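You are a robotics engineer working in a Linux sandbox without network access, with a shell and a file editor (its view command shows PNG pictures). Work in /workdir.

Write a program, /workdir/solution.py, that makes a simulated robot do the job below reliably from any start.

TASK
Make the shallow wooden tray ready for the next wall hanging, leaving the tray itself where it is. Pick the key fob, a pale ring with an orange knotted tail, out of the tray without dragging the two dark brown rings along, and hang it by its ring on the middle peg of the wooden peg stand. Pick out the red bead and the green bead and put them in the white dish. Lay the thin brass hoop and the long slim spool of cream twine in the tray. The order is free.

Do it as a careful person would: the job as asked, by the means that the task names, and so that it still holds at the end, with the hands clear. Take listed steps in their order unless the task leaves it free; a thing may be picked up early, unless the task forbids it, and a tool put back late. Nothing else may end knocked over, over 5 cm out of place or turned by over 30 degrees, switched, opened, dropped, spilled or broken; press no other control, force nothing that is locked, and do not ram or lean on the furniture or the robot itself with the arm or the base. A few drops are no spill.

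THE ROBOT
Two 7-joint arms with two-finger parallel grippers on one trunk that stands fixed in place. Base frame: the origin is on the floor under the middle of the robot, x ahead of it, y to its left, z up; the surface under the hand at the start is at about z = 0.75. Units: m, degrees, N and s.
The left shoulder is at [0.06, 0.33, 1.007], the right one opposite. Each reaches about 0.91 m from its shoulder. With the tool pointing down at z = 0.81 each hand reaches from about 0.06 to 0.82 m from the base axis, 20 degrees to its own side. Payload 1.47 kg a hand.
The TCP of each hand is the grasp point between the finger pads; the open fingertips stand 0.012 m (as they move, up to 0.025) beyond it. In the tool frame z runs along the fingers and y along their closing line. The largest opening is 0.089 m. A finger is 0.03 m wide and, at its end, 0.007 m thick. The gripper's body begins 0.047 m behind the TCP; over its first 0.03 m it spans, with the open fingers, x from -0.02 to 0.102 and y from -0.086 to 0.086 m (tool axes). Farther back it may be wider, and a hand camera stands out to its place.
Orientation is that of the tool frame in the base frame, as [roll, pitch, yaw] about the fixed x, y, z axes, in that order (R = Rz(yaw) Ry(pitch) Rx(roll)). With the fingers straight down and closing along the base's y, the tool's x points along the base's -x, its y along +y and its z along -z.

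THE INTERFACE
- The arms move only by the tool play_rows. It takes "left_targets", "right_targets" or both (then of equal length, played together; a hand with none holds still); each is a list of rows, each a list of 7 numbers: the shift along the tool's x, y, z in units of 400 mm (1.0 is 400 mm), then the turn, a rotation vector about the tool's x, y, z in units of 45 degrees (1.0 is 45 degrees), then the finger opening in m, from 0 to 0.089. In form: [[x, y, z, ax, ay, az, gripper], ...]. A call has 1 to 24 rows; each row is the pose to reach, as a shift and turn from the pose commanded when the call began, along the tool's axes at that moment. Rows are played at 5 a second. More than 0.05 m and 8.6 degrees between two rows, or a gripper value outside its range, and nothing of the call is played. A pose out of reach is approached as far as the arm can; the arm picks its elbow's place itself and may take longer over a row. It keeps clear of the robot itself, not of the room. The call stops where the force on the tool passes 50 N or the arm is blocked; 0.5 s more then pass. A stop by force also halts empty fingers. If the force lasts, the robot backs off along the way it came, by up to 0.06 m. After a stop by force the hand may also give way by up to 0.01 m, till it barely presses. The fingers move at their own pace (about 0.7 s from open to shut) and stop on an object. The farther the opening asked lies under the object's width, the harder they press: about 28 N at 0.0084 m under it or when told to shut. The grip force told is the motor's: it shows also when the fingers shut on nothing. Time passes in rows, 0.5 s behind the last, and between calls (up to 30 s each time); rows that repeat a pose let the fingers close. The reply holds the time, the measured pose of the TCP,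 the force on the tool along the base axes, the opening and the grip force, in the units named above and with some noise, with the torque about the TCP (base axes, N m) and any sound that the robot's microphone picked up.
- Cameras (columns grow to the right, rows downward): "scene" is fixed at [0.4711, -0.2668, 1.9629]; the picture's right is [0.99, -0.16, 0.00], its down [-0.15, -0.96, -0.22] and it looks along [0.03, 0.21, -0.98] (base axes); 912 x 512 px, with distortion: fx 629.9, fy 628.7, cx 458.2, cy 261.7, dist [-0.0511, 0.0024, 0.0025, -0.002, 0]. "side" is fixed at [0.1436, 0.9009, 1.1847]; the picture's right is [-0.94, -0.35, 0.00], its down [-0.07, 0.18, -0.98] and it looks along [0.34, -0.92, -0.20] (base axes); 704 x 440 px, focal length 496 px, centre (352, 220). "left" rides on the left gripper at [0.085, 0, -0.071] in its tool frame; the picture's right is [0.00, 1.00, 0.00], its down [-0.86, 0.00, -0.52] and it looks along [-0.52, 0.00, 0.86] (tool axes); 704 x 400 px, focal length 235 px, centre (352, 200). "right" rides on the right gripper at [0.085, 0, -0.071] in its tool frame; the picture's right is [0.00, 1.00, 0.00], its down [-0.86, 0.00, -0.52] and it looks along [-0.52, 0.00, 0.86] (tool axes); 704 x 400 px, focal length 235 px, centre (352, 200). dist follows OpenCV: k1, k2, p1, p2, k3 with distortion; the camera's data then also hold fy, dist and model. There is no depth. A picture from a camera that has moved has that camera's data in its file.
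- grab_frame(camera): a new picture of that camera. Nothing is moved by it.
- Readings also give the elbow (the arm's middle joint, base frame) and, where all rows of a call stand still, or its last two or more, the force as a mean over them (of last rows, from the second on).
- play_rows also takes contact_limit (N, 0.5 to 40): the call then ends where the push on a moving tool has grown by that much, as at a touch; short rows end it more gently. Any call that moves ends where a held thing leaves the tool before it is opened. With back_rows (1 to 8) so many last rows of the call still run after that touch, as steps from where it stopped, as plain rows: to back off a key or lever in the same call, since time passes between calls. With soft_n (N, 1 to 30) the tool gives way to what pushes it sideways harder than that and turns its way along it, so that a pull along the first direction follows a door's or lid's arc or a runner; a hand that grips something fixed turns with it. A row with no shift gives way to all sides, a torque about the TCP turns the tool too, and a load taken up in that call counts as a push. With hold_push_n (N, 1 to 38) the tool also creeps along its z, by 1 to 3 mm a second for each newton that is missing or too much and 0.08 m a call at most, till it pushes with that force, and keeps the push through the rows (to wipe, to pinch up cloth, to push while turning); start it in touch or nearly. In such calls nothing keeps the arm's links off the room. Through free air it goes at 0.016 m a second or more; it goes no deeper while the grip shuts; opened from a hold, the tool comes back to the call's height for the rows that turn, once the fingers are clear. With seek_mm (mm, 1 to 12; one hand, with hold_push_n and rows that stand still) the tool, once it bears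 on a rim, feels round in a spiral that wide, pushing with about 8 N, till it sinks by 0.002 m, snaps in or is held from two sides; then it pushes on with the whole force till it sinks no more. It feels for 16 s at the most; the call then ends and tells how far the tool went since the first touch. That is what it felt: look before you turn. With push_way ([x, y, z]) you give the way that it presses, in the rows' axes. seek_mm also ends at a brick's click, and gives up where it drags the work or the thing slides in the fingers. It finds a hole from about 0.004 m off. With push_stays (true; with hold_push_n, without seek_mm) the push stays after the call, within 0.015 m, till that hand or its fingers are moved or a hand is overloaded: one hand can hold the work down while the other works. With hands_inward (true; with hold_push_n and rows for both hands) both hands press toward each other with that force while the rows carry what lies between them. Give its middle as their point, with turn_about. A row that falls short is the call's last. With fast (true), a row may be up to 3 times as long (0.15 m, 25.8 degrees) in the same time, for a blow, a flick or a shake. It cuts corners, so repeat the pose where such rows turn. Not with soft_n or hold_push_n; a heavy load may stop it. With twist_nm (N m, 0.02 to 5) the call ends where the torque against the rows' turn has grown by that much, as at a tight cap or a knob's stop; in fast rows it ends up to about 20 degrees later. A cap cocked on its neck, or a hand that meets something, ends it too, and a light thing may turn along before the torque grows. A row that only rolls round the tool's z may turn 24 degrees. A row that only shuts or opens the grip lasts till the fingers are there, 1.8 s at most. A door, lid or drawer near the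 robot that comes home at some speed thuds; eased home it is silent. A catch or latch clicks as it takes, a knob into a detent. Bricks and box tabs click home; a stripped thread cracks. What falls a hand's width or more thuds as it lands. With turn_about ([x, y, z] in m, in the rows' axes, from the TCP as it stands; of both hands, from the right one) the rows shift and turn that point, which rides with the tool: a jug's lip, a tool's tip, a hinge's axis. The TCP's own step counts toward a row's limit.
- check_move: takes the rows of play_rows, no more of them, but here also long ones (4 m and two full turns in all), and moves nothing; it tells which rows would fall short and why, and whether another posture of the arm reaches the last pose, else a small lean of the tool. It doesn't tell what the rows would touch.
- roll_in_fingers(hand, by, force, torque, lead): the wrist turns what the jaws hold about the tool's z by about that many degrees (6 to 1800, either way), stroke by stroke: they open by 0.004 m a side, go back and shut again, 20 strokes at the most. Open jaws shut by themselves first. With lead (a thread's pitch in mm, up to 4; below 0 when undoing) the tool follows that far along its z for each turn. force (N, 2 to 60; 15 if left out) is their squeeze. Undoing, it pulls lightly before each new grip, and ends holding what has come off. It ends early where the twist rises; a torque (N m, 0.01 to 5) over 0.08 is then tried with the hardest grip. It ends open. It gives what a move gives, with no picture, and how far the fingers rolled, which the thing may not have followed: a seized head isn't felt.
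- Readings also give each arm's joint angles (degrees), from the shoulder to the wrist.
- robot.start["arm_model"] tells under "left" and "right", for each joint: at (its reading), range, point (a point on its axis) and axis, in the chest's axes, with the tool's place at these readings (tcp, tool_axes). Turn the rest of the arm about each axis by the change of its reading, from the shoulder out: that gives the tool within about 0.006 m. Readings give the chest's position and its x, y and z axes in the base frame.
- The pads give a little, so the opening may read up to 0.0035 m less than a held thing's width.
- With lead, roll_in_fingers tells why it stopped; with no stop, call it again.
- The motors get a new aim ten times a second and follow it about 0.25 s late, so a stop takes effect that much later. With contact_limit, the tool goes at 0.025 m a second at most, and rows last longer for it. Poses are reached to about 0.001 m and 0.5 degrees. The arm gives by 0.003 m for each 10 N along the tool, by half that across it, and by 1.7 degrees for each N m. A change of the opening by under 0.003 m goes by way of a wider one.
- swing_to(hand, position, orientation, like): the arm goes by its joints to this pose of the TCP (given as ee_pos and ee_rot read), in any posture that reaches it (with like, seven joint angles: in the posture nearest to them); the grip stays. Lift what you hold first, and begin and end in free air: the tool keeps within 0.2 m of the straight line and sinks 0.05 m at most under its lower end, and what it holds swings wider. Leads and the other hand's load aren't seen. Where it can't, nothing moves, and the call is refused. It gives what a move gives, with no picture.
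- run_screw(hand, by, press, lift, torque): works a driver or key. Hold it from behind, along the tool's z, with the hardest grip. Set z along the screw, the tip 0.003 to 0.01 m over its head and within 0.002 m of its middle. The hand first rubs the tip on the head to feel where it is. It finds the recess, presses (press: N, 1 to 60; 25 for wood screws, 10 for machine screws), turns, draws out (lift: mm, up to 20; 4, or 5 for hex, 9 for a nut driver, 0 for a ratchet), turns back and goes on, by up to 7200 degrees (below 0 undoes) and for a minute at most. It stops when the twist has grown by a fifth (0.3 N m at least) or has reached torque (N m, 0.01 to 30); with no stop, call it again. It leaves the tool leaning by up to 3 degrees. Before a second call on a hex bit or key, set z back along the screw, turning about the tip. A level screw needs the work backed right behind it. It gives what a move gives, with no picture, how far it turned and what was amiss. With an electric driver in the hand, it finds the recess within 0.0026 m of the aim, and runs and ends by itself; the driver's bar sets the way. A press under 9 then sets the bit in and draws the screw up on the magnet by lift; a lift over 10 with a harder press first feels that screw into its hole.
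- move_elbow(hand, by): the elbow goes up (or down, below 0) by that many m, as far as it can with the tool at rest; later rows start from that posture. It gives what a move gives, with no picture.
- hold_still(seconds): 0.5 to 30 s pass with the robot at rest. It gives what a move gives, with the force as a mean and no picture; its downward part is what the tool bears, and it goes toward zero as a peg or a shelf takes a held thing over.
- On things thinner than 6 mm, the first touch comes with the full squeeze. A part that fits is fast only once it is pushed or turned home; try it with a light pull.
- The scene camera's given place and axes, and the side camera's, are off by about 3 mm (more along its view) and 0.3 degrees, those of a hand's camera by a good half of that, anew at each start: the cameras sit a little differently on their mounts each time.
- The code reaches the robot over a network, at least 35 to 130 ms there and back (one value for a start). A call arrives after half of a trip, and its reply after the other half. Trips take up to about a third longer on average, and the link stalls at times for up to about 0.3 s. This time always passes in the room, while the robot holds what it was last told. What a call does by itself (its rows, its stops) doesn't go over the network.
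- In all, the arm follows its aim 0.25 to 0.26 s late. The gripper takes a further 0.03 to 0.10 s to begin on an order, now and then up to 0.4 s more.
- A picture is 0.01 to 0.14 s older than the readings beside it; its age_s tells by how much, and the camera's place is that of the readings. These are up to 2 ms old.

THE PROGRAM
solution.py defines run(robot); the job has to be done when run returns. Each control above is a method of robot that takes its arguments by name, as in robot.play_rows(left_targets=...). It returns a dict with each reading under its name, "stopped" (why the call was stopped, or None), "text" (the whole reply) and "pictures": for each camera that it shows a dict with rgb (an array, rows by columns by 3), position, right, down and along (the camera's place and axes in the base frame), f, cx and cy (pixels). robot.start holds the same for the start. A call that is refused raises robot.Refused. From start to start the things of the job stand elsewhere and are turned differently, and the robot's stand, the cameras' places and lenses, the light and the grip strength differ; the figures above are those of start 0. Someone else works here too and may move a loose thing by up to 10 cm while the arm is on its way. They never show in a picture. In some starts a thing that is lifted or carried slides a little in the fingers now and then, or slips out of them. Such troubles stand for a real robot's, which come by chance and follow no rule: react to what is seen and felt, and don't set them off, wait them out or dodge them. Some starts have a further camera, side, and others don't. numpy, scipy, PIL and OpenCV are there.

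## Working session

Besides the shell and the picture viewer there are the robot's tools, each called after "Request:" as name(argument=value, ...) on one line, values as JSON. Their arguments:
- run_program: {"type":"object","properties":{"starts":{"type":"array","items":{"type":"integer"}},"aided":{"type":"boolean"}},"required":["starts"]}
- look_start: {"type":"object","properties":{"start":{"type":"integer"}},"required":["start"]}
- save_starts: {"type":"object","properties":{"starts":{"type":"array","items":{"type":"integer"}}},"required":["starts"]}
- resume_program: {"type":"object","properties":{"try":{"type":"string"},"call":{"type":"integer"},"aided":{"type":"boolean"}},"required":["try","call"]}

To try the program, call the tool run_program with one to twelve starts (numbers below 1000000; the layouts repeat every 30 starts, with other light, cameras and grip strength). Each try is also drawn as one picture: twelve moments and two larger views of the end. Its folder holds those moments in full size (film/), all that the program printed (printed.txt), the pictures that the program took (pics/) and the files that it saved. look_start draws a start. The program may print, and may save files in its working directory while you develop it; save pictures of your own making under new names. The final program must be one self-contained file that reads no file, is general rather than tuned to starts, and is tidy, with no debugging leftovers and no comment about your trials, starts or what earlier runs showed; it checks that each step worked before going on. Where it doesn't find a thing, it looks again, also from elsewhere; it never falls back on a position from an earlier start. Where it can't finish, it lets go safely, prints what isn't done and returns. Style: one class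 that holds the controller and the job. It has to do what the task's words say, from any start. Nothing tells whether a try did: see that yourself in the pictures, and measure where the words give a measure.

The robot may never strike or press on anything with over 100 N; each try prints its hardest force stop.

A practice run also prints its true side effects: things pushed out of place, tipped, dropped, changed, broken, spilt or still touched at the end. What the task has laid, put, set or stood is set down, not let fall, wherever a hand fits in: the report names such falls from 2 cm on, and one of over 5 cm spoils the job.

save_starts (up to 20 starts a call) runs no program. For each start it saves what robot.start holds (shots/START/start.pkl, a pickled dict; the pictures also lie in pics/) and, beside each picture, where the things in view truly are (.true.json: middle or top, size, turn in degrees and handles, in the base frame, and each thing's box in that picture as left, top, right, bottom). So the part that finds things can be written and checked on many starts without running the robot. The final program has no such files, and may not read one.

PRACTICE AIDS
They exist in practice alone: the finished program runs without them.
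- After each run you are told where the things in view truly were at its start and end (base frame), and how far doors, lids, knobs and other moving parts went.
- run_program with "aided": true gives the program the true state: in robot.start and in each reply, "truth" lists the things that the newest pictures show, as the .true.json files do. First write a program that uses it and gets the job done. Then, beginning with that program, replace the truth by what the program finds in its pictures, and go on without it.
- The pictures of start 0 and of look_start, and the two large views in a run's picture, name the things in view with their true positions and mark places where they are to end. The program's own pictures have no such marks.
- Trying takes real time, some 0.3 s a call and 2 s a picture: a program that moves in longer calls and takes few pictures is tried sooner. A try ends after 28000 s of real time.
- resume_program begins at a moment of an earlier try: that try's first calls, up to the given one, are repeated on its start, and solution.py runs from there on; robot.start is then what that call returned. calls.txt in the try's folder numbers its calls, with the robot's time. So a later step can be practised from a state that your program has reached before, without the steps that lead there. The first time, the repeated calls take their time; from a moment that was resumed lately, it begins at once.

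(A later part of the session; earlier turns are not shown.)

```bash
cd /workdir; cat dev/job.py
```

```text
"""Ready the tray: beads into the dish, key fob onto the middle peg, hoop and spool into the tray.

Places on the table are complex numbers x + iy in the base frame (m); angles are in degrees.
A hand's attitude is a heading (the way its camera side points) and a tilt (0 down, 90 level).
"""
import math

import cv2
import numpy as np
from scipy import ndimage, optimize, spatial
from scipy.spatial.transform import Rotation


def unit(degrees):
    return np.exp(1j * np.radians(degrees))


def bearing(way):
    return np.angle(way, deg=True)


def xyz(place, z):
    return np.stack(np.broadcast_arrays(np.real(place), np.imag(place), z), -1)


def circle(*radii, count=72):
    """Points on circles round the origin."""
    return np.outer(radii, unit(np.arange(count) * 360 / count)).ravel()


def grid(xs, ys):
    return np.add.outer(np.asarray(xs), 1j * np.asarray(ys)).ravel()


def rectangle(half, count=24):
    """Points on a rectangle round the origin: first its two sides along x, then the two along y."""
    along = np.linspace(-1, 1, count)
    return np.r_[grid(half[0] * along, (-half[1], half[1])), grid((-half[0], half[0]), half[1] * along)]


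def attitude(heading, tilt):
    return Rotation.from_euler('ZY', (heading, -tilt), degrees=True).as_matrix() @ np.diag([1, -1, -1])


def fingertip(opening):
    """How far the fingertips stand beyond the TCP: the fingers swing on links."""
    return math.sqrt(0.055 ** 2 - (opening / 2 - 0.009) ** 2) - 0.030


# Shapes of the things
TABLE = 0.75
FLOOR = TABLE + 0.005  # of the tray and of the dish
TRAY_OUTER, TRAY_INNER, TRAY_RIM = (0.125, 0.085), (0.119, 0.079), TABLE + 0.026
DISH_RADIUS, DISH_FLAT, DISH_RIM = 0.0825, 0.06, TABLE + 0.033
BEAD_RADIUS, HOOP_RADIUS, SPOOL_HALF, SPOOL_RADIUS = 0.012, 0.059, 0.0755, 0.019
RING_RADIUS, RING_TUBE, TAIL_WIDTH, TAIL_END = 0.024, 0.005, 0.0148, 0.112
DARK_RINGS = {'large ring': 0.0295, 'small ring': 0.024}
PEG_LENGTH, PEG_HEIGHT, PLATE_TOP = 0.072, TABLE + 0.387, TABLE + 0.018
OUTLINES = {
    'tray': np.r_[rectangle(TRAY_INNER, 80), rectangle(TRAY_OUTER, 80)],
    'dish': circle(DISH_FLAT, 0.07, DISH_RADIUS, count=120),
    'stand': rectangle((0.08, 0.16), 80) - 0.014,
    'red bead': circle(0.005, BEAD_RADIUS, count=16),
    'green bead': circle(0.005, BEAD_RADIUS, count=16),
    'fob': np.r_[circle(RING_RADIUS + RING_TUBE), rectangle((0.044, TAIL_WIDTH / 2)) - 0.068],
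    'hoop': circle(HOOP_RADIUS + 0.002),
    'spool': np.r_[grid(np.linspace(-1, 1, 24) * SPOOL_HALF, (-SPOOL_RADIUS, SPOOL_RADIUS)),
                   grid((-SPOOL_HALF, SPOOL_HALF), (-0.01, 0, 0.01))],
    **{name: circle(radius - RING_TUBE, radius + RING_TUBE) for name, radius in DARK_RINGS.items()}}

# How each kind is gripped: the opening before, the widths that tell of a good hold, the opening that
# lets it go, the TCP's height over the ground, the tilt, and where its middle may lie from the TCP.
# The hoop is held well only when its curve is wedged across the whole width of the pads.
GRIPS = {
    'bead': dict(opening=0.044, widths=(0.017, 0.028), release=0.032, height=0.029, tilt=0, offsets=(0,)),
    'fob': dict(opening=0.034, widths=(0.005, 0.018), release=0.04, height=0.0245, tilt=0, offsets=(0.048,)),
    'hoop': dict(opening=0.02, widths=(0.0061, 0.01), release=0.015, height=0.025, tilt=0,
                 offsets=(1j * HOOP_RADIUS, -1j * HOOP_RADIUS)),
    'spool': dict(opening=0.056, widths=(0.03, 0.043), release=0.05, height=0.035, tilt=15, offsets=(0,))}

# The match that counts as a sighting
SURE = {'tray': 0.55, 'dish': 0.55, 'stand': 0.4, 'ring': 0.45, 'bead': 0.55, 'fob': 0.58, 'hoop': 0.4, 'spool': 0.7}

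# The robot's places
HANDS = ('left', 'right')
CAMERA = np.array([0.085, 0, -0.071])
OPEN, WRIST_RANGE = 0.089, 160
CARRY, LOW_VIEW, HIGH_VIEW, OVERHEAD = TABLE + 0.078, TABLE + 0.115, TABLE + 0.24, TABLE + 0.35
REST = {'left': 0.38 + 0.44j, 'right': 0.38 - 0.44j}
LOOKOUTS = (0.4 - 0.25j, 0.42 + 0.25j, 0.3 + 0j)
WORK_MIDDLE, WORK_HALF = 0.55 + 0j, 0.6
ATTEMPTS = 8


def kind(name):
    return name.split()[-1]


class TrayJob:
    """Finds each thing with the hand cameras, moves it, and looks again until it lies where it should."""

    def __init__(self, robot):
        self.robot = robot
        self.reading = robot.start
        self.shoulder = {hand: complex(*robot.start['arm_model'][hand]['point'][0][:2]) for hand in HANDS}
        self.commanded = {hand: self.pose(hand) for hand in HANDS}
        self.opening = dict.fromkeys(HANDS, OPEN)
        self.rest_joints = {}
        self.hand = None  # the one that is away from its rest
        self.held = None  # what it holds, how, and where that was taken
        self.things = {}  # last known poses
        self.on_peg = False
        self.overview = [self.develop(hand, robot.start['pictures'][hand]) for hand in HANDS]

    # ------------------------------------------------------------------ the job

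    def run(self):
        steps = ('red bead', 'green bead', 'fob', 'hoop', 'spool')
        try:
            self.survey()
            undone = [name for name in steps if not self.put_away(name)]
            undone += [name for name in reversed(steps) if name not in undone and not self.put_away(name)]
            self.use(None)
        except (RuntimeError, self.robot.Refused) as trouble:
            print(f'The job is not done: {trouble}.')
            self.back_off()
        else:
            print(f"Not in its place: {', '.join(undone)}." if undone else 'All is in its place.')

    def survey(self):
        """Turn both hands to their rests, and find the stand, the tray and the dish."""
        for hand in HANDS:
            self.move(hand, REST[hand], OVERHEAD, 0, 15)
            self.rest_joints[hand] = self.reading[hand + '_joint angles']
        stand = self.find_stand(self.overview, 0.7 + 0j, 0.36)[0]
        for lookout in LOOKOUTS:
            if stand['score'] > 0.6 * SURE['stand']:
                break
            self.travel(self.use(self.nearer_hand(lookout)), lookout, OVERHEAD, 0, 60)
            stand = self.find_stand([self.look(self.hand)], 0.7 + 0j, 0.36)[0]
        self.things['stand'] = stand
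        for name in ('dish', 'tray'):
            self.locate(name)

    def put_away(self, name):
        """Bring a thing to its place, unless it is seen there. Tells whether it is there."""
        for attempt in range(ATTEMPTS + 1):
            try:
                if not self.held and self.is_in_place(name):
                    return True
                if attempt < ATTEMPTS:
                    if not self.held:
                        self.pick(name)
                    {'bead': self.lay_in_dish, 'fob': self.hang}.get(kind(name), self.lay_in_tray)()
            except LookupError as trouble:
                print(f'{name}: {trouble}.')
                break
            except (RuntimeError, self.robot.Refused) as trouble:
                print(f'{name}: {trouble}.')
                self.back_off()
        if self.held:
            self.put_back()
        return False

    def is_in_place(self, name):
        if name == 'fob':
            self.on_peg = self.on_peg and self.fob_hangs()
            if self.on_peg:
                return True
        self.locate(name)
        if kind(name) == 'bead':
            return abs(self.things[name]['at'] - self.things['dish']['at']) < DISH_FLAT + 0.005
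        return name != 'fob' and self.inside('tray', self.outline(name), TRAY_OUTER).all()

    def pick(self, name):
        grip = GRIPS[kind(name)]
        hand = self.use(self.hand_for(name, self.things[name]['at']))
        heading, offset = self.plan_grasp(name)
        self.opening[hand] = grip['opening']
        self.travel(hand, self.things[name]['at'] - offset * unit(heading), CARRY, heading, grip['tilt'])
        if not self.spot(name, self.look(hand), self.things[name]['at'], 0.02):
            raise RuntimeError('no longer where it was seen')
        if kind(name) in ('fob', 'spool'):
            heading, offset = self.plan_grasp(name, heading)

        # The hoop is pinched at neighbouring places until the width tells that its wire is well wedged.
        for tries, heading in enumerate(heading + np.tile((0, 10, -10), 2)):
            place = self.things[name]['at'] - offset * unit(heading)
            self.close_on(name, place, heading)
            if name != 'hoop' or not 0.003 < self.width(hand) < 0.0075 - 0.0002 * tries:
                break
        self.held = dict(name=name, offset=offset, angle=self.things[name]['angle'] - heading,
                         taken=(place, heading, grip['tilt']))
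        del self.things[name]
        self.check_hold()
        self.move(hand, place, self.carry_height(), heading, grip['tilt'], step=0.012, still=0)

    def close_on(self, name, place, heading):
        """Sink over a thing and shut the fingers; flat things are taken with the fingertips on the ground."""
        hand, grip = self.hand, GRIPS[kind(name)]
        z = self.ground(place) + grip['height']
        if self.opening[hand] != grip['opening']:
            self.set_opening(hand, grip['opening'])
        self.move(hand, place, max(self.stance(hand)[2], z + 0.003), heading, grip['tilt'])
        reached = self.lower(hand, z - 0.008 * (name in ('fob', 'hoop')))
        if reached > z + 0.006:
            raise RuntimeError('the fingers met something on the way down')
        if name == 'hoop':
            self.move(hand, z=reached - 0.0015, still=2)
        self.set_opening(hand, 0)

    def lay_in_dish(self):
        pic = self.look_before_laying('dish', lambda z: self.view(self.things['dish']['at'], z, tilt=30))
        line = np.arange(-0.048, 0.049, 0.004)
        middles = self.things['dish']['at'] + grid(line, line)[abs(grid(line, line)) < DISH_FLAT - BEAD_RADIUS]
        self.set_down(*self.plan_spot(middles, self.dish_contents(pic), 0.01), GRIPS['bead']['tilt'])

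    def lay_in_tray(self):
        tilt = GRIPS[self.held['name']]['tilt']

        def plan():
            tray = self.things['tray']
            middles = grid(np.arange(-0.06, 0.061, 0.003), np.arange(-0.03, 0.031, 0.003))
            return self.plan_spot(tray['at'] + middles * unit(tray['angle']), [], 0.009)

        def look_down(z):
            place, heading = plan()
            self.travel(self.hand, place, z, heading, tilt)
            return self.look(self.hand)

        pic = self.look_before_laying('tray', look_down)
        self.find_rings(pic)
        if self.held['name'] == 'spool':
            self.held['offset'] = self.find_held_spool(pic)
        self.set_down(*plan(), tilt)

    def look_before_laying(self, name, look_from):
        """Make sure of where a vessel stands, from as low as will do. What the hand holds hides a part of it."""
        for z in (self.carry_height(), LOW_VIEW, HIGH_VIEW):
            pic, known = look_from(z), self.things[name]['at']
            for found in self.find(name, pic, known, 0.12)[:1]:
                unmoved = abs(found['at'] - known) < 0.012
                if found['score'] > SURE[name] * (0.65 if unmoved else 1):
                    self.things[name] = found
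                    if unmoved:
                        return pic
        self.put_back()
        self.locate(name)
        raise RuntimeError(f'the {name} was not where it had been seen')

    def set_down(self, place, heading, tilt, leeway=0.014):
        """Lower the held thing until it rests, let go and rise."""
        hand, grip = self.hand, GRIPS[kind(self.held['name'])]
        self.travel(hand, place, self.carry_height(), heading, tilt, still=0)
        z = self.ground(place) + grip['height']
        if self.lower(hand, z - 0.008) > z + leeway:
            self.put_back()
            raise RuntimeError('it came to rest too high')
        self.forget_hold()
        self.set_opening(hand, grip['release'])
        self.move(hand, place, CARRY, heading, tilt, step=0.012)

    def put_back(self):
        """Lay the held thing down where it was taken."""
        try:
            self.set_down(*self.held['taken'], leeway=math.inf)
        except (RuntimeError, self.robot.Refused) as trouble:
            print(f'While laying it back: {trouble}.')
            self.back_off()

    def hang(self):
        hand, stand = self.hand, self.things['stand']
        ring = np.array([self.held['offset'].real, 0, 0.021])

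        def ring_to(gap, z=PEG_HEIGHT, **options):
            stand = self.things['stand']
            tcp = xyz(stand['at'] - gap * unit(stand['angle']), z) - attitude(stand['angle'], 90) @ ring
            return self.move(hand, complex(*tcp[:2]), tcp[2], stand['angle'], 90, **options)

        if self.stance(hand)[4] < 45:
            self.travel(hand, stand['at'] - 0.26 * unit(stand['angle']), CARRY, stand['angle'], 0)
        for gap, half in ((0.22, 0.13), (0.13, 0.02)):
            ring_to(gap, step=0.025, still=2)
            pic = self.look(hand)
            if not self.spot('stand', pic, self.things['stand']['at'], half):
                raise RuntimeError('the stand is not where it was seen')
            ring = self.find_held_ring(pic)
        ring_to(PEG_LENGTH + 0.025, step=0.015)
        if ring_to(0.028, step=0.004, contact_limit=2):
            raise RuntimeError('the ring bumped against the peg')
        if not ring_to(0.028, PEG_HEIGHT - 0.028, step=0.002, still=0, contact_limit=2):
            ring_to(0.028)
            raise RuntimeError('the ring did not come to rest on the peg')
        self.held, self.on_peg = None, True
        self.things['fob'] = dict(at=self.things['stand']['at'] - 0.05 * unit(stand['angle']), angle=0)
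        self.set_opening(hand, GRIPS['fob']['release'])
        ring_to(0.2, PEG_HEIGHT - 0.012, step=0.02)

    def fob_hangs(self):
        """Look from the front for the orange tail under the middle peg."""
        hand, stand = self.use('right'), self.things['stand']
        self.opening[hand] = OPEN
        self.travel(hand, stand['at'] - 0.22 * unit(stand['angle']), PEG_HEIGHT - 0.06, stand['angle'], 90)
        for _ in range(3):
            pic = self.look(hand)
            self.spot('stand', pic, self.things['stand']['at'], 0.12)
            if self.tail_under_peg(pic) > 0.6:
                return True
            self.move(hand, still=8)
        return False

    def back_off(self):
        """Draw the hand back from whatever it was at."""
        if not self.hand:
            return
        x, y, z, _, tilt = self.stance(self.hand)
        try:
            if not self.held:
                self.set_opening(self.hand, max(self.opening[self.hand], self.width(self.hand) + 0.012))
            if tilt > 45:
                self.move(self.hand, complex(x, y) - self.intrusion(complex(x, y), 0.2), step=0.015)
            else:
                self.move(self.hand, z=max(z, CARRY), step=0.012)
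        except (RuntimeError, self.robot.Refused) as trouble:
            print(f'While backing off: {trouble}.')

    # ------------------------------------------------------------------ what the hand holds
< truncated lines 329-706 >
...nt=1):
        """The best poses of a weighted point pattern on a layer; on an edge layer weights are normals squared."""
        spin = 2 if np.iscomplexobj(layer) else 0
        layer, step = layer * view['seen'], view['step']
        reach = int(abs(points).max() / step) + 2

        def sweep(angle, part):
            cells = np.round(points * unit(angle) / step) + reach * (1 + 1j)
            kernel = np.zeros((2 * reach + 1, 2 * reach + 1), np.float32)
            np.add.at(kernel, (cells.imag.astype(int), cells.real.astype(int)), part(weights * unit(spin * angle)))
            return cv2.filter2D(np.float32(part(layer)), -1, kernel, borderType=cv2.BORDER_CONSTANT)

        def score(pose):
            values = self.sample(view, layer, complex(*pose[:2]) + points * unit(pose[2]))
            return (values * np.conj(weights * unit(spin * pose[2]))).real.sum()

        maps = [sweep(angle, np.real) + (sweep(angle, np.imag) if spin else 0) for angle in angles]
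        best, turn = np.max(maps, 0), np.argmax(maps, 0)
        peaks = np.flatnonzero(best == ndimage.maximum_filter(best, int(0.04 / step)))
        found = []
        for peak in peaks[np.argsort(-best.flat[peaks])[:count]]:
            place = view['places'].flat[peak]
            (x, y, angle), value = self.climb(score, np.array([place.real, place.imag, angles[turn.flat[peak]]]),
                                              np.array([step, step, 1.5]))
            seen = np.average(self.sample(view, view['seen'], x + 1j * y + points * unit(angle)), weights=abs(weights))
            found.append(dict(at=x + 1j * y, angle=angle, evidence=value, score=value / max(seen, 0.7)))
        return sorted(found, key=lambda thing: -thing['evidence'])

    def match_circles(self, view, radii, count=1, faint=1.5):
        points = circle(*radii)
        return self.match(view, self.edges(view['lab'], view['seen'], faint=faint), points,
                          (points / abs(points)) ** 2 / len(points), count=count)

    def match_lines(self, pic, field, points, tangents):
        """How well lines in space (the last axis but one) lie along the edges of a picture."""
        u, v = self.project(pic, points)
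        u2, v2 = self.project(pic, points + 1e-3 * tangents)
        normals = 1j * np.exp(1j * np.arctan2(v2 - v, u2 - u))
        agree = (ndimage.map_coordinates(field, [v, u], order=1) * np.conj(normals) ** 2).real
        return agree.mean(-1) / np.maximum(ndimage.map_coordinates(pic['free'], [v, u], order=0).mean(-1), 0.7)

    # ------------------------------------------------------------------ recognising things

    def find_tray(self, pic, near, half):
        view = self.top_view(pic, TRAY_RIM, near, half + 0.15, 0.002 if half < 0.2 else 0.003)
        points = np.r_[rectangle(TRAY_OUTER), rectangle(TRAY_INNER)]
        return self.match(view, self.edges(view['lab'], view['seen']), points,
                          np.repeat([-1, 1, -1, 1], 48) / len(points) + 0j, np.arange(0, 180, 3), 3)

    def find_dish(self, pic, near, half):
        view = self.top_view(pic, DISH_RIM, near, half + 0.09, 0.002)
        grey = np.float32(self.chroma(view['lab']) < 18)
        return [dish for dish in self.match_circles(view, [DISH_RADIUS], 3)
                if self.sample(view, grey, dish['at'] + circle(0.07)).mean() > 0.5]

    def dish_contents(self, pic):
        """Places in the dish that are not seen to be white."""
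        dish = self.things['dish']['at']
        view = self.top_view(pic, FLOOR + BEAD_RADIUS, dish, DISH_FLAT, 0.0015)
        lab, within = view['lab'], abs(view['places'] - dish) < DISH_FLAT
        white = np.median(lab[within], 0)
        taken = (self.chroma(lab - white * (0, 1, 1)) > 9) | (lab[..., 0] < 0.4 * white[0]) | (view['seen'] == 0)
        return view['places'][within & ndimage.binary_opening(taken, iterations=2)]

    def find_rings(self, pic):
        """Note the two dark rings in the tray."""
        view = self.top_view(pic, FLOOR + RING_TUBE, self.things['tray']['at'], 0.16, 0.001)
        light = cv2.GaussianBlur(np.log(view['lab'][..., 0] + 8), (0, 0), 1.5)
        size = np.ones((17, 17), np.uint8)
        dark = np.clip(cv2.morphologyEx(light, cv2.MORPH_BLACKHAT, size) / 0.4, 0, 1)
        found = [(name, ring) for name, radius in DARK_RINGS.items() for ring in
                 self.match(view, dark, circle(radius, radius - 0.01, radius + 0.01), np.repeat([1, -0.5, -0.5], 72) / 72, count=2)]
        noted = {}
        for name, ring in sorted(found, key=lambda pair: -pair[1]['score']):
            if (ring['evidence'] > SURE['ring'] and self.inside('tray', ring['at'], np.subtract(TRAY_INNER, 0.018))
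                    and all(abs(ring['at'] - other['at']) > 0.03 for other in noted.values())):
                noted.setdefault(name, ring)
        self.things.update(noted)

    def find_hoop(self, pic, near, half, ground):
        view = self.top_view(pic, ground + 0.002, near, half + 0.07, 0.001 if half < 0.2 else 0.002)
        yellow = cv2.GaussianBlur(view['lab'] @ np.float32([0, -2, 1]) * 70 / (view['lab'][..., 0] + 16), (0, 0), 1)
        size = 2 * round(0.006 / view['step']) + 1
        wire = np.clip(cv2.morphologyEx(yellow, cv2.MORPH_TOPHAT, np.ones((size, size), np.uint8)) / 6 - 0.35, 0, 1)
        return self.match(view, cv2.GaussianBlur(wire, (0, 0), 1), circle(*HOOP_RADIUS + np.array([0, -0.007, 0.007])),
                          np.repeat([1, -0.5, -0.5], 72) / 72, count=2)

    def find_bead(self, pic, near, half, ground, red):
        view = self.top_view(pic, ground + 0.011, near, half + 0.03, 0.001 if half < 0.2 else 0.002)
        redness = cv2.GaussianBlur(self.redness(view['lab']), (0, 0), 1)
        paint = np.clip((redness - 20) / 12 if red else (-redness - 8) / 8, 0, 1) * (view['lab'][..., 0] > 8)
        found = self.match(view, paint, circle(0.005, 0.009, 0.026), np.repeat([0.5, 0.5, -2], 72) / 72, count=2)
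        for bead in found:
            cells = view['places'][(paint > 0.5) & (abs(view['places'] - bead['at']) < 0.024)]
            if len(cells) > 5:
                middle = cv2.minAreaRect(np.float32(xyz(cells, 0)[:, :2] * 1000))[0]
                bead['at'] = complex(*middle) / 1000
        return found

    def find_fob(self, pic, near, half, ground):
        """The pose is the ring's middle and the way from the tail to the ring."""
        view = self.top_view(pic, ground + 0.005, near, half + 0.12, 0.001 if half < 0.2 else 0.002)
        orange = cv2.GaussianBlur(np.clip((self.redness(view['lab']) - 9) / 8, 0, 1), (0, 0), 0.002 / view['step'])
        along = np.linspace(-0.038, 0.038, 20)
        points = np.r_[grid(along, (-0.004, 0.004)), grid(along, (-0.016, 0.016))]
        found = []
        for tail in self.match(view, orange, points, np.repeat([1, -1], 40) / 40, np.arange(0, 180, 6), 3):
            for end in (-1, 1):
                guess = tail['at'] + end * (TAIL_END + RING_RADIUS - RING_TUBE) / 2 * unit(tail['angle'])
                spot = self.top_view(pic, ground + 0.005, guess, 0.042, 0.001)
                ring = self.match_circles(spot, (RING_RADIUS - RING_TUBE, RING_RADIUS + RING_TUBE), faint=1.0)[0]
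                if np.median(self.sample(spot, self.redness(spot['lab']), ring['at'] + circle(RING_RADIUS))) < 5:
                    found.append(dict(at=ring['at'], angle=bearing(ring['at'] - tail['at']),
                                      score=math.sqrt(max(tail['score'], 0) * max(ring['score'], 0))))
        return sorted(found, key=lambda thing: -thing['score'])

    def find_held_ring(self, pic):
        """The middle of the held fob's ring in the tool frame. The grip narrows the ring as it does the tail."""
        position, axes = pic['tool']
        rims = circle(RING_RADIUS - RING_TUBE, RING_RADIUS + RING_TUBE)
        narrow = (1, min(self.width(self.hand) / TAIL_WIDTH, 1), 1)
        points, tangents = xyz(rims, 0) * narrow, xyz(1j * rims / abs(rims), 0) * narrow

        def score(field, middles):
            return self.match_lines(pic, field, position + (middles[..., None, :] + points) @ axes.T, tangents @ axes.T)

        coarse, fine = (self.edges(pic['lab'], pic['free'], blur, faint, blur) for blur, faint in ((3.0, 0.5), (1.5, 0.8)))
        middles = np.mgrid[0.02:0.08:0.002, -0.016:0.017:0.002, -0.005:0.046:0.005].reshape(3, -1).T
        middle = middles[score(coarse, middles).argmax()]
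        for field in (coarse, fine):
            middle, value = self.climb(lambda q: score(field, q), middle, np.array([0.001, 0.001, 0.002]))
        if value < 0.25:
            self.put_back()
            raise RuntimeError('the ring does not stand upright over the fingers')
        return middle

    def tail_under_peg(self, pic):
        """How clearly a narrow orange strip hangs under the middle peg."""
        stand, orange = self.things['stand'], np.float32(self.redness(pic['lab']) > 11)
        places = stand['at'] + (np.arange(-0.014, 0.015, 0.002)[:, None] + (0, -0.025, 0.025)) * 1j * unit(stand['angle'])
        u, v = self.project(pic, xyz(places[..., None] - 0.03 * unit(stand['angle']), PEG_HEIGHT - np.linspace(0.05, 0.11, 30)))
        return (ndimage.map_coordinates(orange, [v, u], order=1).mean(-1) @ (1, -0.5, -0.5)).max()

    def find_spool(self, pic, near, half, ground):
        """The spool is a bar of cream windings that run across it; they are too fine to be seen from afar."""
        if pic['position'][2] > TABLE + 0.3:
            return self.find_cord_heaps(pic, near, half)
        view = self.top_view(pic, ground + 0.028, near, half + 0.1, 0.0007)
        light, soft = view['lab'][..., 0], cv2.GaussianBlur(view['lab'], (0, 0), 2.5)
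        cream = (self.chroma(soft) < 19) & (soft[..., 0] > 0.4 * ndimage.maximum_filter(soft[..., 0], 31))
        slope = self.slope(cv2.GaussianBlur(light - soft[..., 0], (0, 0), 0.7)) * ndimage.minimum_filter(cream, 7)
        stripes = ndimage.gaussian_filter(slope ** 2, 3.5) / (ndimage.gaussian_filter(abs(slope) ** 2, 3.5) + 1.5)
        stripes = (stripes / np.maximum(abs(stripes), 0.5))[::3, ::3]
        view = dict(places=view['places'][::3, ::3], seen=view['seen'][::3, ::3], step=3 * view['step'])
        along, across = np.linspace(-0.074, 0.074, 38), np.linspace(-0.011, 0.011, 5)
        parts = ((grid(along, across), 1.0), (grid(0.8 * along, (-0.022, -0.018, 0.018, 0.022)), -0.3),
                 (grid((-0.092, -0.085, 0.085, 0.092), across), -0.15))
        return self.match(view, stripes, np.concatenate([points for points, _ in parts]),
                          np.concatenate([np.full(len(points), weight / len(points)) for points, weight in parts]),
                          np.arange(0, 180, 6), 2)

    def find_held_spool(self, pic):
        """How far ahead of the TCP the held spool's middle lies: the windings stop at its far end."""
        x, y, z, heading, _ = self.stance(self.hand)
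        ahead = np.arange(0.02, 0.135, 0.0005)
        places = complex(x, y) + (ahead[:, None] + 1j * np.linspace(-0.01, 0.01, 11)) * unit(heading)
        lab = cv2.remap(pic['lab'], *np.float32(self.project(pic, xyz(places, z))), cv2.INTER_LINEAR)
        ribs = ndimage.uniform_filter1d(abs(np.gradient(np.log(lab[..., 0] + 8), axis=0)), 5, 0) * (self.chroma(lab) < 21)
        wound = np.minimum(np.median(ribs, 1) / 0.03, 1)
        middle = ahead[np.cumsum(wound - 0.5).argmax()] + 0.001 - SPOOL_HALF
        if abs(middle) > 0.04:
            self.put_back()
            raise RuntimeError('it did not lie well in the fingers')
        return middle

    def find_cord_heaps(self, pic, near, half):
        """Places that look like bunched cream cord; they are hints and never count as a sighting."""
        view = self.top_view(pic, TABLE + 0.02, near, half, 0.003)
        light = view['lab'][..., 0]
        grain = abs(light - cv2.medianBlur(light, 5)) + abs(light - cv2.GaussianBlur(light, (0, 0), 2))
        cream = (self.chroma(view['lab']) < 20) & (cv2.GaussianBlur(light, (0, 0), 3) > 30)
        heap = cv2.GaussianBlur(np.minimum(grain, 8) * cv2.erode(cream * view['seen'], np.ones((5, 5))), (0, 0), 8)
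        peaks = np.flatnonzero((heap == ndimage.maximum_filter(heap, 50)) & (heap > 1))
        return [dict(at=view['places'].flat[peak], angle=0, score=SURE['spool'] * (0.4 + heap.flat[peak] / 16))
                for peak in peaks[np.argsort(-heap.flat[peaks])]]

    def find_stand(self, pics, near, half):
        """The pose is the root of the middle peg and the way from its tip to its root."""
        low, high, root = TABLE + 0.3605, TABLE + 0.4045, PEG_HEIGHT - 0.008
        lines = [((0, -0.15, z), (0, 0.15, z), 16) for z in (low, high)]
        lines += [((x, -0.16, PLATE_TOP), (x, 0.16, PLATE_TOP), 8) for x in (-0.094, 0.066)]
        for s in (-1, 1):
            lines += [((0, s * 0.15, low), (0, s * 0.15, high), 10),
                      ((-0.094, s * 0.16, PLATE_TOP), (0.066, s * 0.16, PLATE_TOP), 6),
                      ((-0.004, s * 0.135, PLATE_TOP), (-0.004, s * 0.135, low), 12),
                      ((0.016, s * 0.115, PLATE_TOP), (0.016, s * 0.115, low), 12)]
            lines += [((0, s * 0.1, root + edge), (-PEG_LENGTH, s * 0.1, PEG_HEIGHT + edge), 4) for edge in (-0.005, 0.005)]
        tip = [(-PEG_LENGTH, rim.real, PEG_HEIGHT + rim.imag) for rim in circle(0.005, count=16)]
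        lines += [(a, b, 1) for a, b in zip(tip, tip[1:] + tip)]
        points = np.vstack([np.linspace(a, b, count + 2)[1:-1] for a, b, count in lines])
        tangents = np.vstack([np.tile(np.subtract(b, a) / math.dist(a, b), (count, 1)) for a, b, count in lines])

        def score(fields, places, angle):
            body, ways = (xyz((v[:, 0] + 1j * v[:, 1]) * unit(angle), v[:, 2]) for v in (points, tangents))
            return np.mean([self.match_lines(pic, field, xyz(places, 0)[..., None, :] + body, ways)
                            for pic, field in zip(pics, fields)], 0)

        coarse, fine = ([self.edges(pic['lab'], pic['free'], blur, faint, blur) for pic in pics]
                        for blur, faint in ((2.0, 0.7), (1.0, 1.5)))
        line = np.arange(-half, half + 1e-6, 0.008 if half > 0.05 else 0.003)
        places, angles = near + grid(line, line), np.arange(-30, 31, 6)
        scores = np.array([score(coarse, places, angle) for angle in angles])
        found = []
        for turn, cell in zip(*np.unravel_index(np.argsort(-scores, None)[:6], scores.shape)):
            pose = np.array([places[cell].real, places[cell].imag, angles[turn]])
            for fields in (coarse, fine):
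                pose, value = self.climb(lambda q: score(fields, complex(*q[:2]), q[2]), pose, np.array([0.003, 0.003, 2]))
            found.append(dict(at=complex(*pose[:2]), angle=pose[2], score=value))
        return sorted(found, key=lambda thing: -thing['score'])


def run(robot):
    TrayJob(robot).run()
```

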